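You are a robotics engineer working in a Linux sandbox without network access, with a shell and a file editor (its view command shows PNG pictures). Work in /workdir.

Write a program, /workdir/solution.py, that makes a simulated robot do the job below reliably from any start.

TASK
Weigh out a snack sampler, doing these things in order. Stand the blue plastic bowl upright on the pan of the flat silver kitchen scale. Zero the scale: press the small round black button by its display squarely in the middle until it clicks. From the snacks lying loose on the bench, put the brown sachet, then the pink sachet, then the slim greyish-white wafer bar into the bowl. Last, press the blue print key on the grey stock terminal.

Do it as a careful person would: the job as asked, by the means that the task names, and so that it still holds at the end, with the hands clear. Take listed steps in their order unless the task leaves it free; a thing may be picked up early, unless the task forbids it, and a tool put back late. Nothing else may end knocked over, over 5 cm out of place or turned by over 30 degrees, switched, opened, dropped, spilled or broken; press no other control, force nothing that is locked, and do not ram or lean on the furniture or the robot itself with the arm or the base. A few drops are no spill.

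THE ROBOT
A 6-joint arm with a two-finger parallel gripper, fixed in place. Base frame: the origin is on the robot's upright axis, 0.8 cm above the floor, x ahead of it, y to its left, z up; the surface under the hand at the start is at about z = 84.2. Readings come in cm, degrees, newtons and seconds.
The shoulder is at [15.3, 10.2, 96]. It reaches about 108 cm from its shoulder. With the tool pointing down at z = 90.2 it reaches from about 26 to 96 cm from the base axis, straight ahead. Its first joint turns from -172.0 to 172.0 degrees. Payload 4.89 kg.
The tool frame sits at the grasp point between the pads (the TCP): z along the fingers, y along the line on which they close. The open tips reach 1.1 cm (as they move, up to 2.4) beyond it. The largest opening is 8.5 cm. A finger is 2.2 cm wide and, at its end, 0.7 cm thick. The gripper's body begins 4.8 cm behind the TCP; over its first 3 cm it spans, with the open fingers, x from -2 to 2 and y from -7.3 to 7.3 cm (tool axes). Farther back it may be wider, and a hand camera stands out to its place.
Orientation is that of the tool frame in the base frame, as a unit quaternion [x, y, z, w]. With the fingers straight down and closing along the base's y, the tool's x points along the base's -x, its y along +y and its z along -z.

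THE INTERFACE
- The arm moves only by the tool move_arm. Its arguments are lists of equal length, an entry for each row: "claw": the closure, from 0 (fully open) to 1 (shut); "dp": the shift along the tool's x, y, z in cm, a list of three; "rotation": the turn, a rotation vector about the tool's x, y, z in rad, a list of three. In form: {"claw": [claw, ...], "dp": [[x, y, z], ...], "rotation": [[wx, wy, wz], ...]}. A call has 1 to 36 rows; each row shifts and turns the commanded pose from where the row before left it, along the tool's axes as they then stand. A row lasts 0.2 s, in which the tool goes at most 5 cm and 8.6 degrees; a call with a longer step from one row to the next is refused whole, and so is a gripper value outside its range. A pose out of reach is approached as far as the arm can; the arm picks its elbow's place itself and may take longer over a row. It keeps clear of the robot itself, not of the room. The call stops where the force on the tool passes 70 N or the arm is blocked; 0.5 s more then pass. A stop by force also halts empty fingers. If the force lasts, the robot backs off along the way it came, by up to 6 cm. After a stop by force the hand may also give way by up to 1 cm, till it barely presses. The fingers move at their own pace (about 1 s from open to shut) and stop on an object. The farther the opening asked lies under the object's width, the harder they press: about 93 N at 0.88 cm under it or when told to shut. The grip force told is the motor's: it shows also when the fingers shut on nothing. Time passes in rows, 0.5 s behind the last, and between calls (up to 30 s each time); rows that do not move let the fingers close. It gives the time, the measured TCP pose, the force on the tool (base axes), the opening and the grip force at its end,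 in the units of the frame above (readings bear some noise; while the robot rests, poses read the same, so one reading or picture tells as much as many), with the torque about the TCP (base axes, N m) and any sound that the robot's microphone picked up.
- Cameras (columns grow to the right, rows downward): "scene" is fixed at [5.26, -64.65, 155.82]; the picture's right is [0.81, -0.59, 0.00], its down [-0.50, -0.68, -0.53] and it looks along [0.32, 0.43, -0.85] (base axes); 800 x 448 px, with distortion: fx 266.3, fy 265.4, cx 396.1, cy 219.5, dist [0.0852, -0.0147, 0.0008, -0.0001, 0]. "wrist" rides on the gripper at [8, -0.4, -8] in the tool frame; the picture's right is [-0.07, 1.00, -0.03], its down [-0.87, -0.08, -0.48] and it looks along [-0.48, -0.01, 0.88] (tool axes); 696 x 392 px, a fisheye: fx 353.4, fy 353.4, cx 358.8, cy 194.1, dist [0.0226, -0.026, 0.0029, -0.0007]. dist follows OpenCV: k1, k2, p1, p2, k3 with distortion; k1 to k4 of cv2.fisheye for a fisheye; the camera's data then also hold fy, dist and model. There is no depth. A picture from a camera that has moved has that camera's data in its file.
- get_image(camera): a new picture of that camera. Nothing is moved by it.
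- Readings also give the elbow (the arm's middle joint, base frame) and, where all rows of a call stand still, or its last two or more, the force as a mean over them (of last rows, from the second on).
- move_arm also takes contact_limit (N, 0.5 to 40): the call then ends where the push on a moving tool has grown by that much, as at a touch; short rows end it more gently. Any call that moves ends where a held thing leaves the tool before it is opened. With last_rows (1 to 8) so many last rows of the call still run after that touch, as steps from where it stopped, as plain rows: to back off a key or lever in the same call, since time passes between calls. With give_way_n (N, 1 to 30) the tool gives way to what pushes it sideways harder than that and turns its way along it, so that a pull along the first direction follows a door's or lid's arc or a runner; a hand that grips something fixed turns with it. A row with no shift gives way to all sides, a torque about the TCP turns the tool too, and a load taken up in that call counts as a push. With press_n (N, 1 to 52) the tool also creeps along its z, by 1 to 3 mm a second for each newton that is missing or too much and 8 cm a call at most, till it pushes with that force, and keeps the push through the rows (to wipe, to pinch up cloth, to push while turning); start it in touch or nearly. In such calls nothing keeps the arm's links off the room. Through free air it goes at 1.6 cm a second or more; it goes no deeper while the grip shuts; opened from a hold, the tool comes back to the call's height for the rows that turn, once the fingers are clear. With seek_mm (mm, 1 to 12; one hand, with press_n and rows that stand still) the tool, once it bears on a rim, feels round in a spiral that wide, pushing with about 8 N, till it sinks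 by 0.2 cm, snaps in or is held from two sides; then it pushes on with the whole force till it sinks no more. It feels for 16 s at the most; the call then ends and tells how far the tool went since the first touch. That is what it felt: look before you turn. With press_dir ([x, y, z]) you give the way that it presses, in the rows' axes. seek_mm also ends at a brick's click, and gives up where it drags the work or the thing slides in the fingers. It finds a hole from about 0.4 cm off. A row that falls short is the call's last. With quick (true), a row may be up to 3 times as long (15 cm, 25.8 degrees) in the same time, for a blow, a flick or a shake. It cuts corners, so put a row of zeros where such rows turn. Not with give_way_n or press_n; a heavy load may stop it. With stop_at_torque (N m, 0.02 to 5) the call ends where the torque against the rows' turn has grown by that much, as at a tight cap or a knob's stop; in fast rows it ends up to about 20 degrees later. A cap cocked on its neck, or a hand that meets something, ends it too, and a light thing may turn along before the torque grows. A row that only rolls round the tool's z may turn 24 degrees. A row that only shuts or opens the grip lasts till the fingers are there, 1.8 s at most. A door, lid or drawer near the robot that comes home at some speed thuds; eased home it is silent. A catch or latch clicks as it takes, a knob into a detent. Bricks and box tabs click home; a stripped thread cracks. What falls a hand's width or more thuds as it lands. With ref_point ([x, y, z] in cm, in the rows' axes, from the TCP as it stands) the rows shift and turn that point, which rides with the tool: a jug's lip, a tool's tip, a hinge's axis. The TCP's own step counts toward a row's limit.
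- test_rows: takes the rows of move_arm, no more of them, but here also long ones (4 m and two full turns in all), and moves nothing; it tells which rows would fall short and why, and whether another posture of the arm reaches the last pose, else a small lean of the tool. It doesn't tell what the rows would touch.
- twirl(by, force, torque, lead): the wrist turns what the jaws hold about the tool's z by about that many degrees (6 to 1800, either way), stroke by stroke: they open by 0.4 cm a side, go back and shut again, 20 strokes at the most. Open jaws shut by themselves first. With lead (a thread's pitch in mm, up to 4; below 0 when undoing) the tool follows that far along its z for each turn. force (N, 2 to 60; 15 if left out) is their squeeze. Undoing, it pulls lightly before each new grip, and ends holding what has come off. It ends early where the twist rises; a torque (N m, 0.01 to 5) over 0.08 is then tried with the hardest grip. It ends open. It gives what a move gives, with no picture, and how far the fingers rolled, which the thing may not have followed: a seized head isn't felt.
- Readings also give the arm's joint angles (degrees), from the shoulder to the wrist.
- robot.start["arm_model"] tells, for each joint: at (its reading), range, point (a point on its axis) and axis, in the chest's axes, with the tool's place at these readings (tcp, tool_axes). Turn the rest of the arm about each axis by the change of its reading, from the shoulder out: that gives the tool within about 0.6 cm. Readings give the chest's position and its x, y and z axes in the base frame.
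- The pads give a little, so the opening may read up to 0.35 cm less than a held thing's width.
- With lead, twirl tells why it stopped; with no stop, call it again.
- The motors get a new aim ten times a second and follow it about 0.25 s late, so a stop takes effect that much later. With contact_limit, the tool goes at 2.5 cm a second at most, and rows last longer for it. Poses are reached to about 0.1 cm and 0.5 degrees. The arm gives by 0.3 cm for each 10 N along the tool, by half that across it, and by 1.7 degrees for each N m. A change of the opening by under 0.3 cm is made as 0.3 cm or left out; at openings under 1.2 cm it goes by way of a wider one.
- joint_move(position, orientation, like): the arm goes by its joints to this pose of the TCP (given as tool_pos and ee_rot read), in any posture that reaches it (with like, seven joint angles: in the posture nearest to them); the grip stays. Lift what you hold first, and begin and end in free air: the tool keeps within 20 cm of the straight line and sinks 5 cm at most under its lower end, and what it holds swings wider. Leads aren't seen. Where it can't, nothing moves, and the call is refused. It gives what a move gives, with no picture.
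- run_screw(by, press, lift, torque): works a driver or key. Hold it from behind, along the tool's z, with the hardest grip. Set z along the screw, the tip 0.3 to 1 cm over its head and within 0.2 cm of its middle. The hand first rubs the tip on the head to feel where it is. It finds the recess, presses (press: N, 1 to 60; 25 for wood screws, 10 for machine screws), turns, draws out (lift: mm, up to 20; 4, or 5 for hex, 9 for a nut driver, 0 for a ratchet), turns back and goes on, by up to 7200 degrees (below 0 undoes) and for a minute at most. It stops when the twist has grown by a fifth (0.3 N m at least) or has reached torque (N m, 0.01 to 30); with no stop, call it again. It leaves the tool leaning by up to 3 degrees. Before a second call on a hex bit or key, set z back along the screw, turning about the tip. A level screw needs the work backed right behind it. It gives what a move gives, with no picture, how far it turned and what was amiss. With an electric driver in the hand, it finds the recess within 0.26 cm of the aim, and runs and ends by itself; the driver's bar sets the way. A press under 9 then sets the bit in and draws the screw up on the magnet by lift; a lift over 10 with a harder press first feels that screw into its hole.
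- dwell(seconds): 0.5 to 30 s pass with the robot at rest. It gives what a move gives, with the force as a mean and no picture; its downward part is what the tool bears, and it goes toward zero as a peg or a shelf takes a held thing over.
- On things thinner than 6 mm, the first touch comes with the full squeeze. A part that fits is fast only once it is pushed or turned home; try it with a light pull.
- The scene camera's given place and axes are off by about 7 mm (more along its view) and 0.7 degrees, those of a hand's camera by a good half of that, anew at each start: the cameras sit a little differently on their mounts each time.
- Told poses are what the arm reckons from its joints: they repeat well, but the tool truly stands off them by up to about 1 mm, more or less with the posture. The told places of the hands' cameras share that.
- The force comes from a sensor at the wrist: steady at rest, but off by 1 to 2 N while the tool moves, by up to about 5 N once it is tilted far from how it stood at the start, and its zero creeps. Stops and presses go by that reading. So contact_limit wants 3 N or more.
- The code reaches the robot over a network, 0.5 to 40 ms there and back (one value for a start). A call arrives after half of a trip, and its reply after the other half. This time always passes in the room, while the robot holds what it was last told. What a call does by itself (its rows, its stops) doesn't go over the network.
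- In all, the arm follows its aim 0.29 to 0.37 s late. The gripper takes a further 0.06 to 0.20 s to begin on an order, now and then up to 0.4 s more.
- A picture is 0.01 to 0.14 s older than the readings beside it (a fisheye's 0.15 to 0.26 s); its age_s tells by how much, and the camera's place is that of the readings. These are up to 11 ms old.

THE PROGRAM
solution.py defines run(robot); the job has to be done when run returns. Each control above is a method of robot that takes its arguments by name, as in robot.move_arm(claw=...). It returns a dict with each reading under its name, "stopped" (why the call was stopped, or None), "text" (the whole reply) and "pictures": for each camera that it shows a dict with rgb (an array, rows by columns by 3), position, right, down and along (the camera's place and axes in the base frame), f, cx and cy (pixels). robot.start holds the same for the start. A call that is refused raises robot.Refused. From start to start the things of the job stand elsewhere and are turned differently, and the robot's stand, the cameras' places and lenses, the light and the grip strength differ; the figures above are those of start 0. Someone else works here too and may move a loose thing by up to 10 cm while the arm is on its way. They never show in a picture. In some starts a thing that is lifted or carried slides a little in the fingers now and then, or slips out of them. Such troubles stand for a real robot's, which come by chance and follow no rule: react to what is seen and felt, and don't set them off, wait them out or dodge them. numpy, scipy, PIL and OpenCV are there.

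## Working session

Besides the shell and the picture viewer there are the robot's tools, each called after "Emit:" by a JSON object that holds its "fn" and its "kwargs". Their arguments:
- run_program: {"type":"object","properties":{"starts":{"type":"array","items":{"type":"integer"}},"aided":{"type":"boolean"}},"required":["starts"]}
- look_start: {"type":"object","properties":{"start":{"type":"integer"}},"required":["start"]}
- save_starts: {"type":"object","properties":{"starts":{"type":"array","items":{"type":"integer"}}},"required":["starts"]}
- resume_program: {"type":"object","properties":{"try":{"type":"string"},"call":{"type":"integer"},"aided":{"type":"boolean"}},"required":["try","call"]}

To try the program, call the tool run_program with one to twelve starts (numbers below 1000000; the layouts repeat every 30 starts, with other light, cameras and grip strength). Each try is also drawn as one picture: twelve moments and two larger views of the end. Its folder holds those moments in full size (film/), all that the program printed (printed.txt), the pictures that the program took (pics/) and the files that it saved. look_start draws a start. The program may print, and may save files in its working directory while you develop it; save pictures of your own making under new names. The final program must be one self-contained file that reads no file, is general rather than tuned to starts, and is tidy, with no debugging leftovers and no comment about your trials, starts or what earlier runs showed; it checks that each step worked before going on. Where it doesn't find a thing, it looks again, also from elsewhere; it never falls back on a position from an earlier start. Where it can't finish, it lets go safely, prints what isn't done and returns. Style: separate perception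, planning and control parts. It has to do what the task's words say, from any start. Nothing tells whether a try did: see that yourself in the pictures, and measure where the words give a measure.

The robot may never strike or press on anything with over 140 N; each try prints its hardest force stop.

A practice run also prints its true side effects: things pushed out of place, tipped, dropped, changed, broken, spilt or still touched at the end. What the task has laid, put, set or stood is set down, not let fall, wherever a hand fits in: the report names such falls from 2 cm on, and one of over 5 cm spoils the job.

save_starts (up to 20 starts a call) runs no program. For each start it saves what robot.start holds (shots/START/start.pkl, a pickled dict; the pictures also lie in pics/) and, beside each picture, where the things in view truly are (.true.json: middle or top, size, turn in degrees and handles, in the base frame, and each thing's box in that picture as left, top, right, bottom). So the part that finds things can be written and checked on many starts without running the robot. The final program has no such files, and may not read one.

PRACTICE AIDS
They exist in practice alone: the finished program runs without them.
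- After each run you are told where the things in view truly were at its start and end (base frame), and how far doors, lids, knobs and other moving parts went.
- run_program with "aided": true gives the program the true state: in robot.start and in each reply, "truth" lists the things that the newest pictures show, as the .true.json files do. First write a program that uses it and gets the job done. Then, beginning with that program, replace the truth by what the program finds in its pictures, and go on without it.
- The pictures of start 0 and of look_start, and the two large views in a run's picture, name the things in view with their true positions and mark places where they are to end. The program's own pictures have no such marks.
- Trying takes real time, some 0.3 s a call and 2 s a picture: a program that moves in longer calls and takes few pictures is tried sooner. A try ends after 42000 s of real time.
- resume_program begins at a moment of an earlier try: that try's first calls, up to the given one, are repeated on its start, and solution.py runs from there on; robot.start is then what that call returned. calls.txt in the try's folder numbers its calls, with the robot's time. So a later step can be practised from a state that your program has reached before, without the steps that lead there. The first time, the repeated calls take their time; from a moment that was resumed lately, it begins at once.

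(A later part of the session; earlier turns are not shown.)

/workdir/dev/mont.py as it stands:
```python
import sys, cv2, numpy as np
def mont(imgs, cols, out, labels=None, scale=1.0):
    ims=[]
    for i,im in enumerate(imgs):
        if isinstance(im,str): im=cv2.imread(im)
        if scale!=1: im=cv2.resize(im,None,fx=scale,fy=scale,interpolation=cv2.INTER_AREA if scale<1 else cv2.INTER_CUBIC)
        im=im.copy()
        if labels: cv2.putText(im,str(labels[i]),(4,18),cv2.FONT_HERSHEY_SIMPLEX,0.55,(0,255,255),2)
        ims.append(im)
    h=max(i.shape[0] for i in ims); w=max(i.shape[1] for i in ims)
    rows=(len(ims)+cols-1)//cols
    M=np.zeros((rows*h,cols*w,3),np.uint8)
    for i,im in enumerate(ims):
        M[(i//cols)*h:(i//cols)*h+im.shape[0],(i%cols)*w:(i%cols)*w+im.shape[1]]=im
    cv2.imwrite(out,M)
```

View /workdir/view/final059.png

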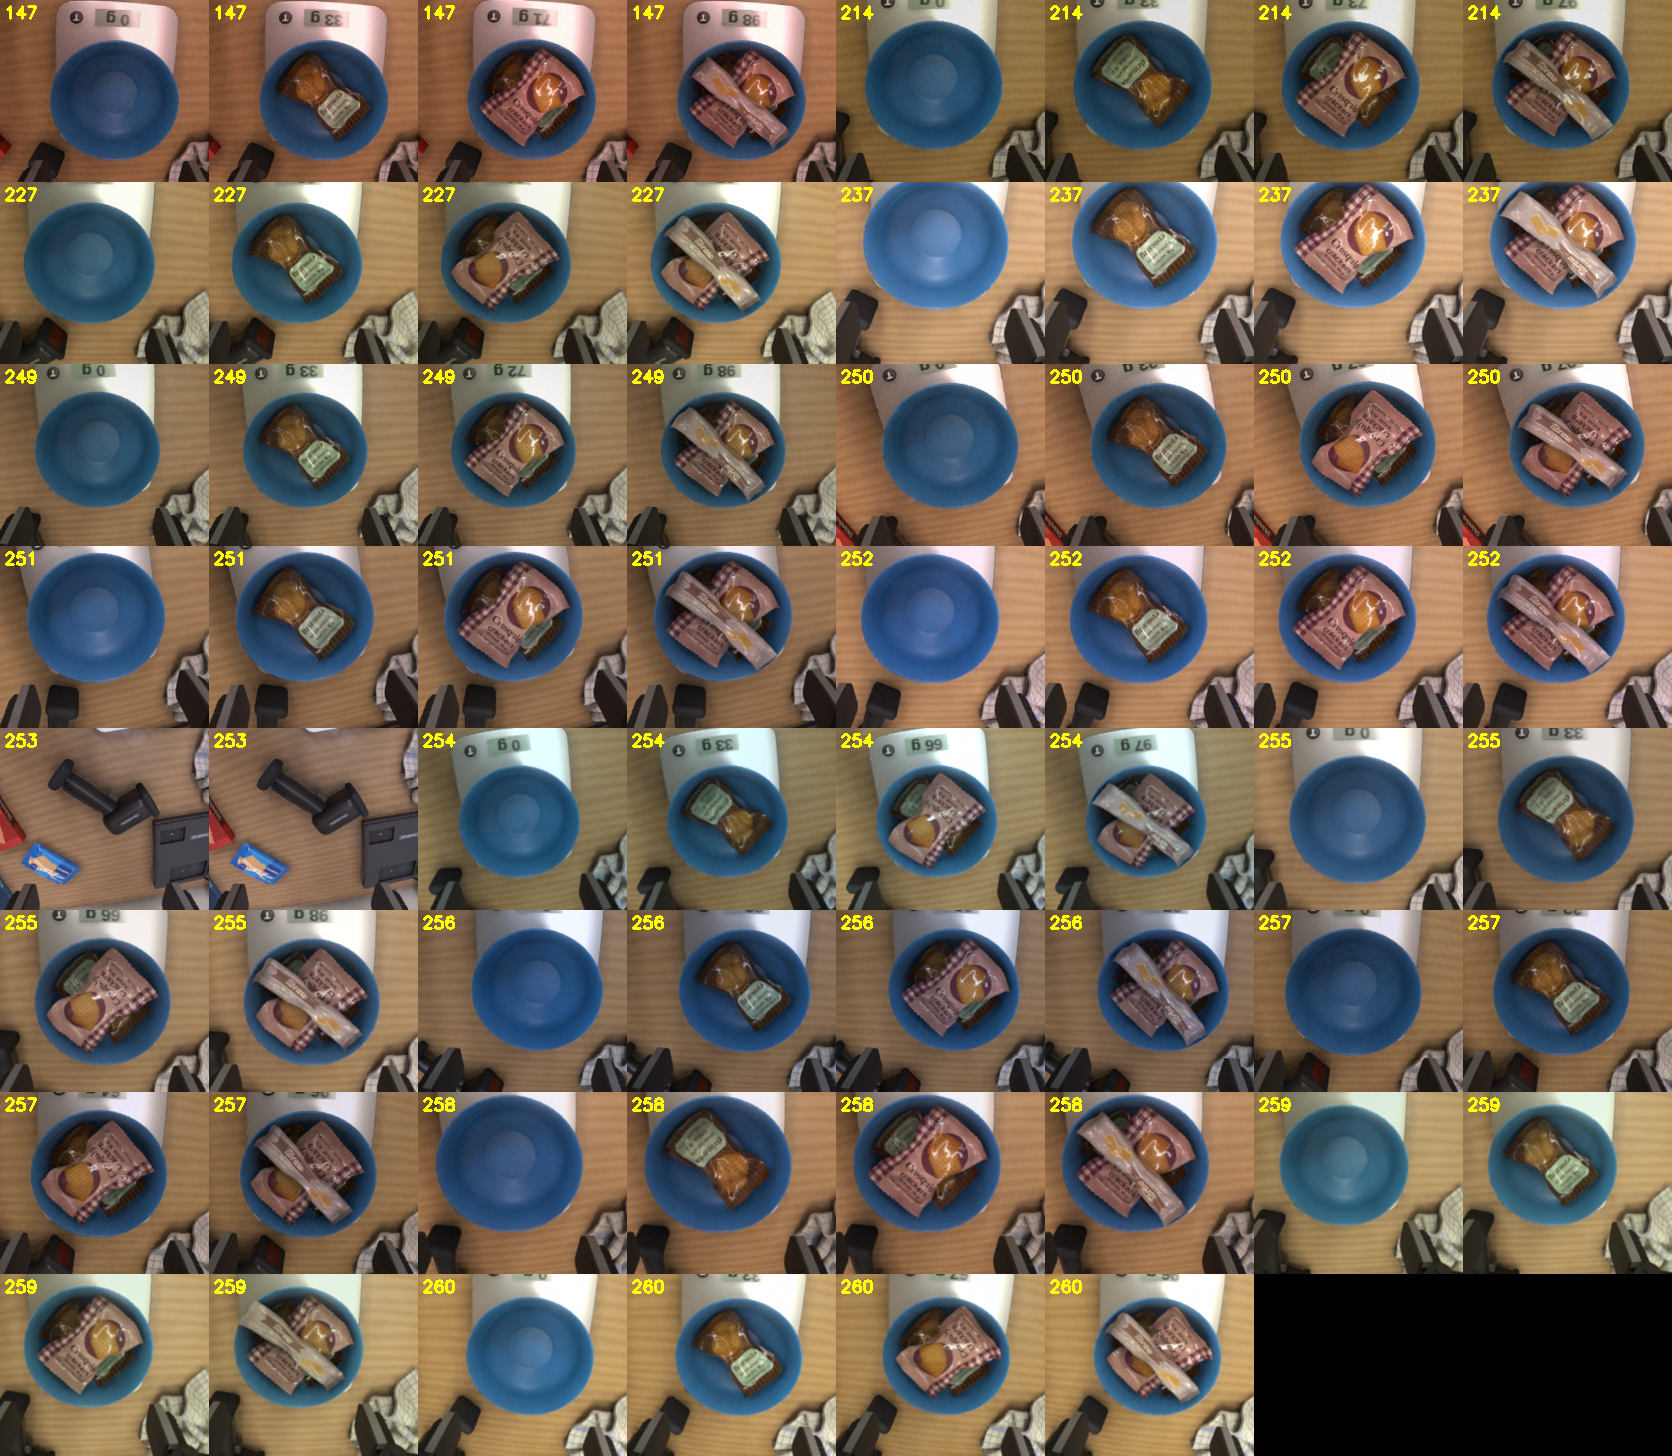

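View /workdir/view/tare059.png

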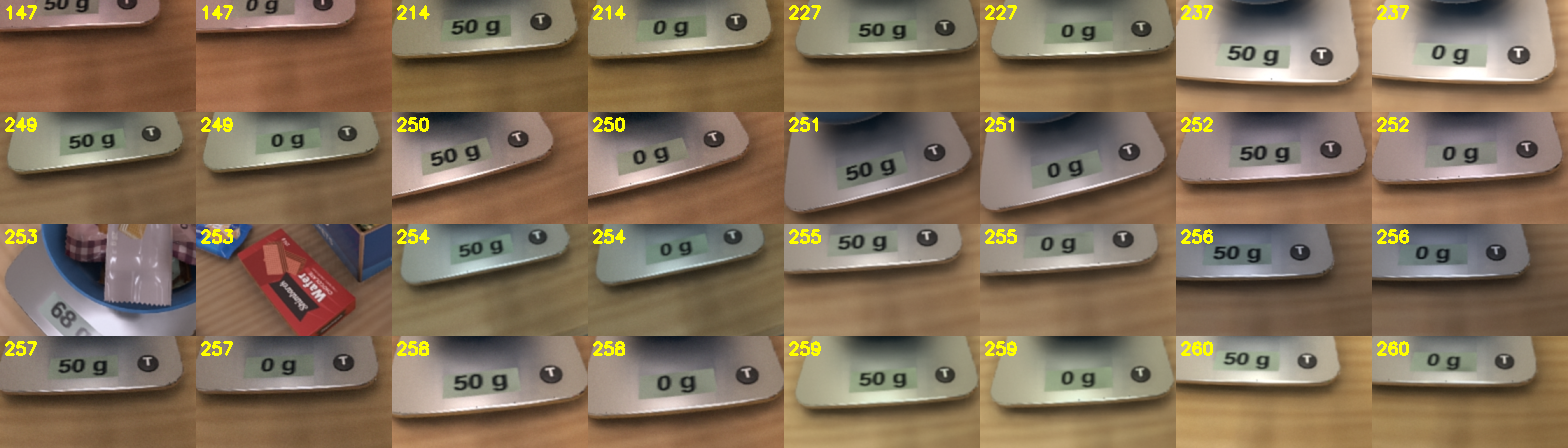

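View /workdir/view/b.png

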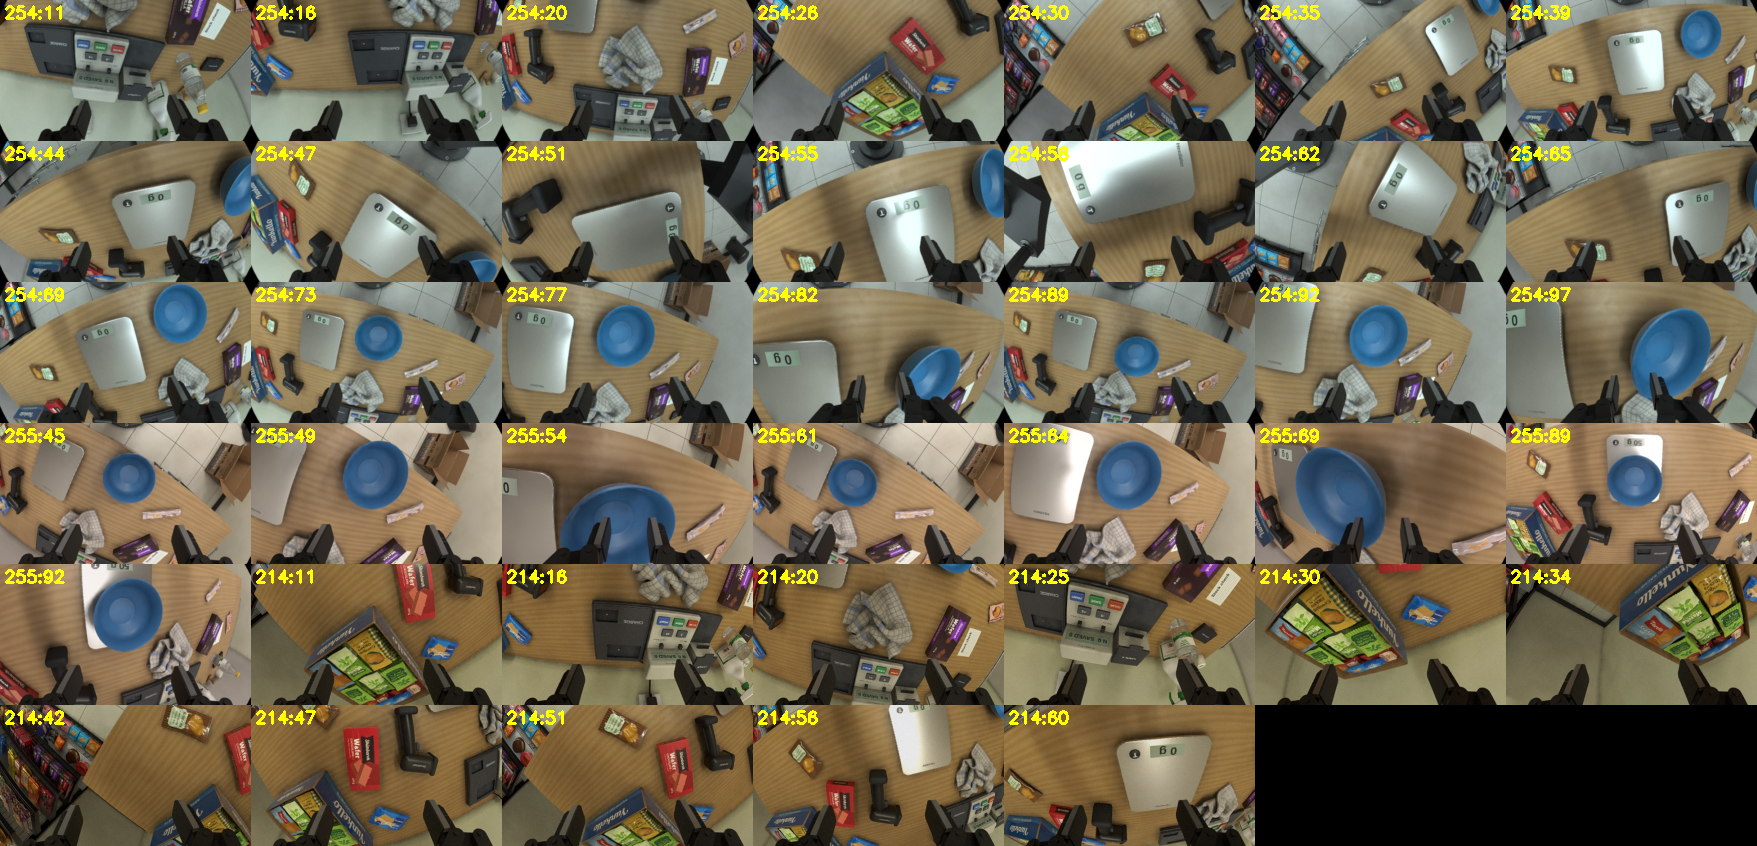

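```bash
cd /workdir/dev && python - <<'E'
from mont import mont
import glob,cv2
fs=sorted(glob.glob('/workdir/runs/059_start253/pics/*_wrist.png'))[-28:]
mont([cv2.imread(f) for f in fs],6,'/workdir/view/b.png',[f.split('/')[-1][:3] for f in fs],0.42)
E
cd .. && md5sum solution.py runs/059_start249/solution.py && grep -n "open(\|truth\|pickle\|imwrite\|print(" solution.py; sed -n 1,20p solution.py; grep -il "slip\|slid" runs/05[89]*/printed.txt
```

```text
95a432645a12472821adebe47514c1d7  solution.py
95a432645a12472821adebe47514c1d7  runs/059_start249/solution.py
1214:                print(f"Setback while trying to {name}: {setback}")
1434:    def press_print(self):
1451:    print("Not done: " + "; ".join(name for name, _ in left) if left else "All steps are done.")
"""Weigh out a snack sampler: bowl on the scale, tare, three snacks into the bowl, print.

The file has four parts: perception (pictures to places), planning (places to tool
poses), control (tool poses to calls of the robot) and the job, which runs the steps
and checks each of them. Lengths are in cm, angles in degrees, forces in newtons.
"""
from collections import Counter
from contextlib import suppress
from dataclasses import dataclass, replace
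from functools import partial
from itertools import product

import cv2
import numpy as np
from scipy.ndimage import gaussian_filter1d
from scipy.optimize import least_squares
from scipy.spatial.transform import Rotation

UP = np.array([0.0, 0.0, 1.0])
FULL_OPENING = 8.5
```

View /workdir/view/b.png

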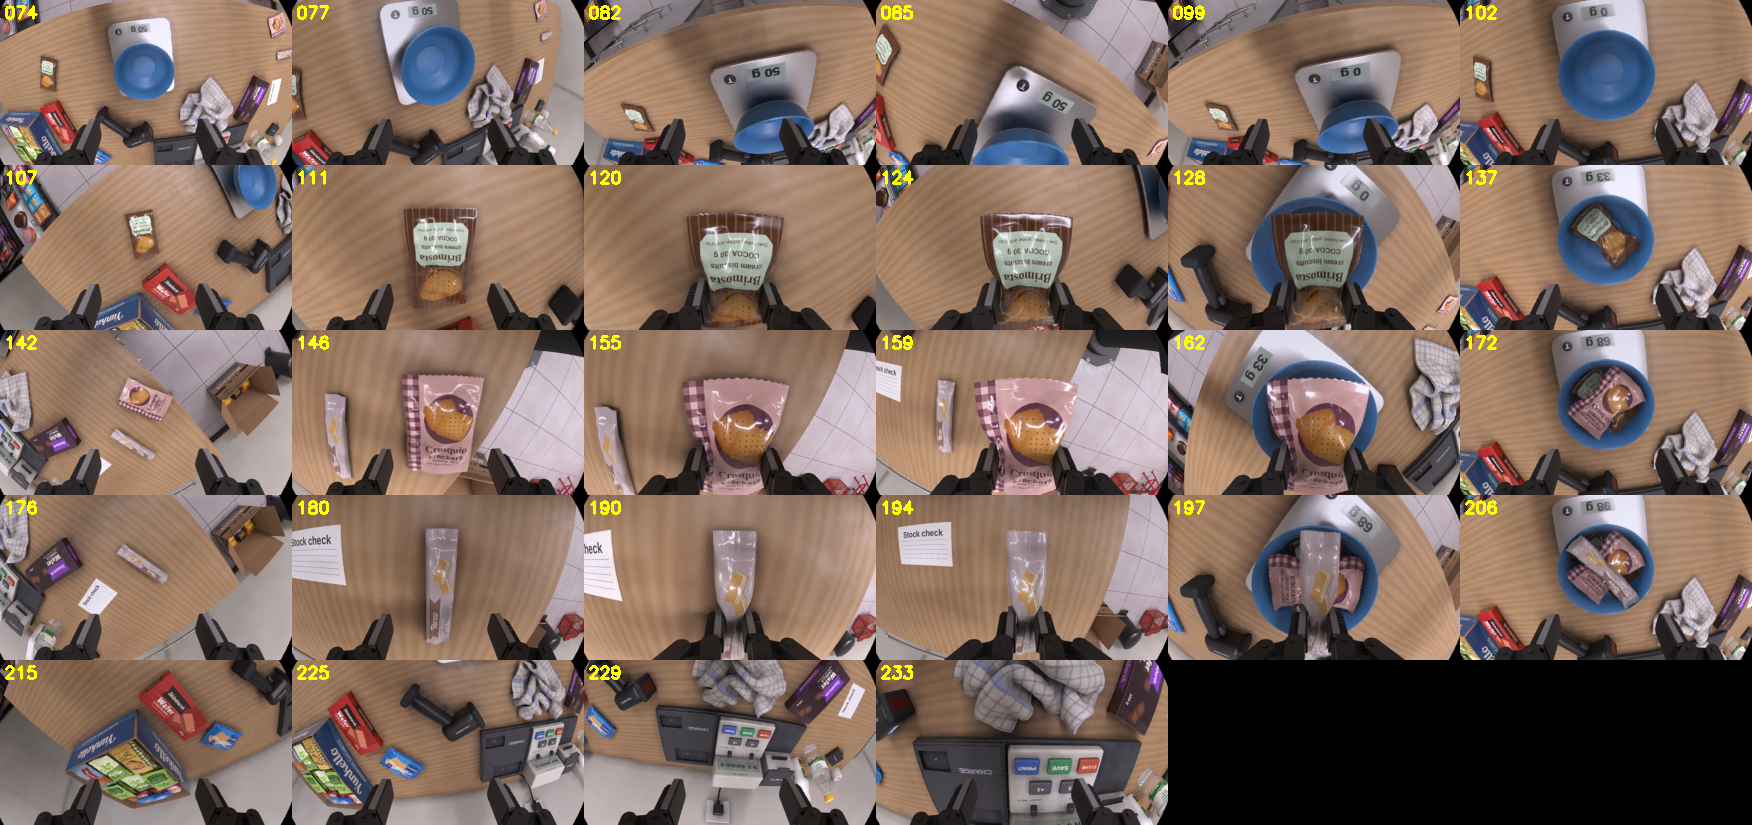

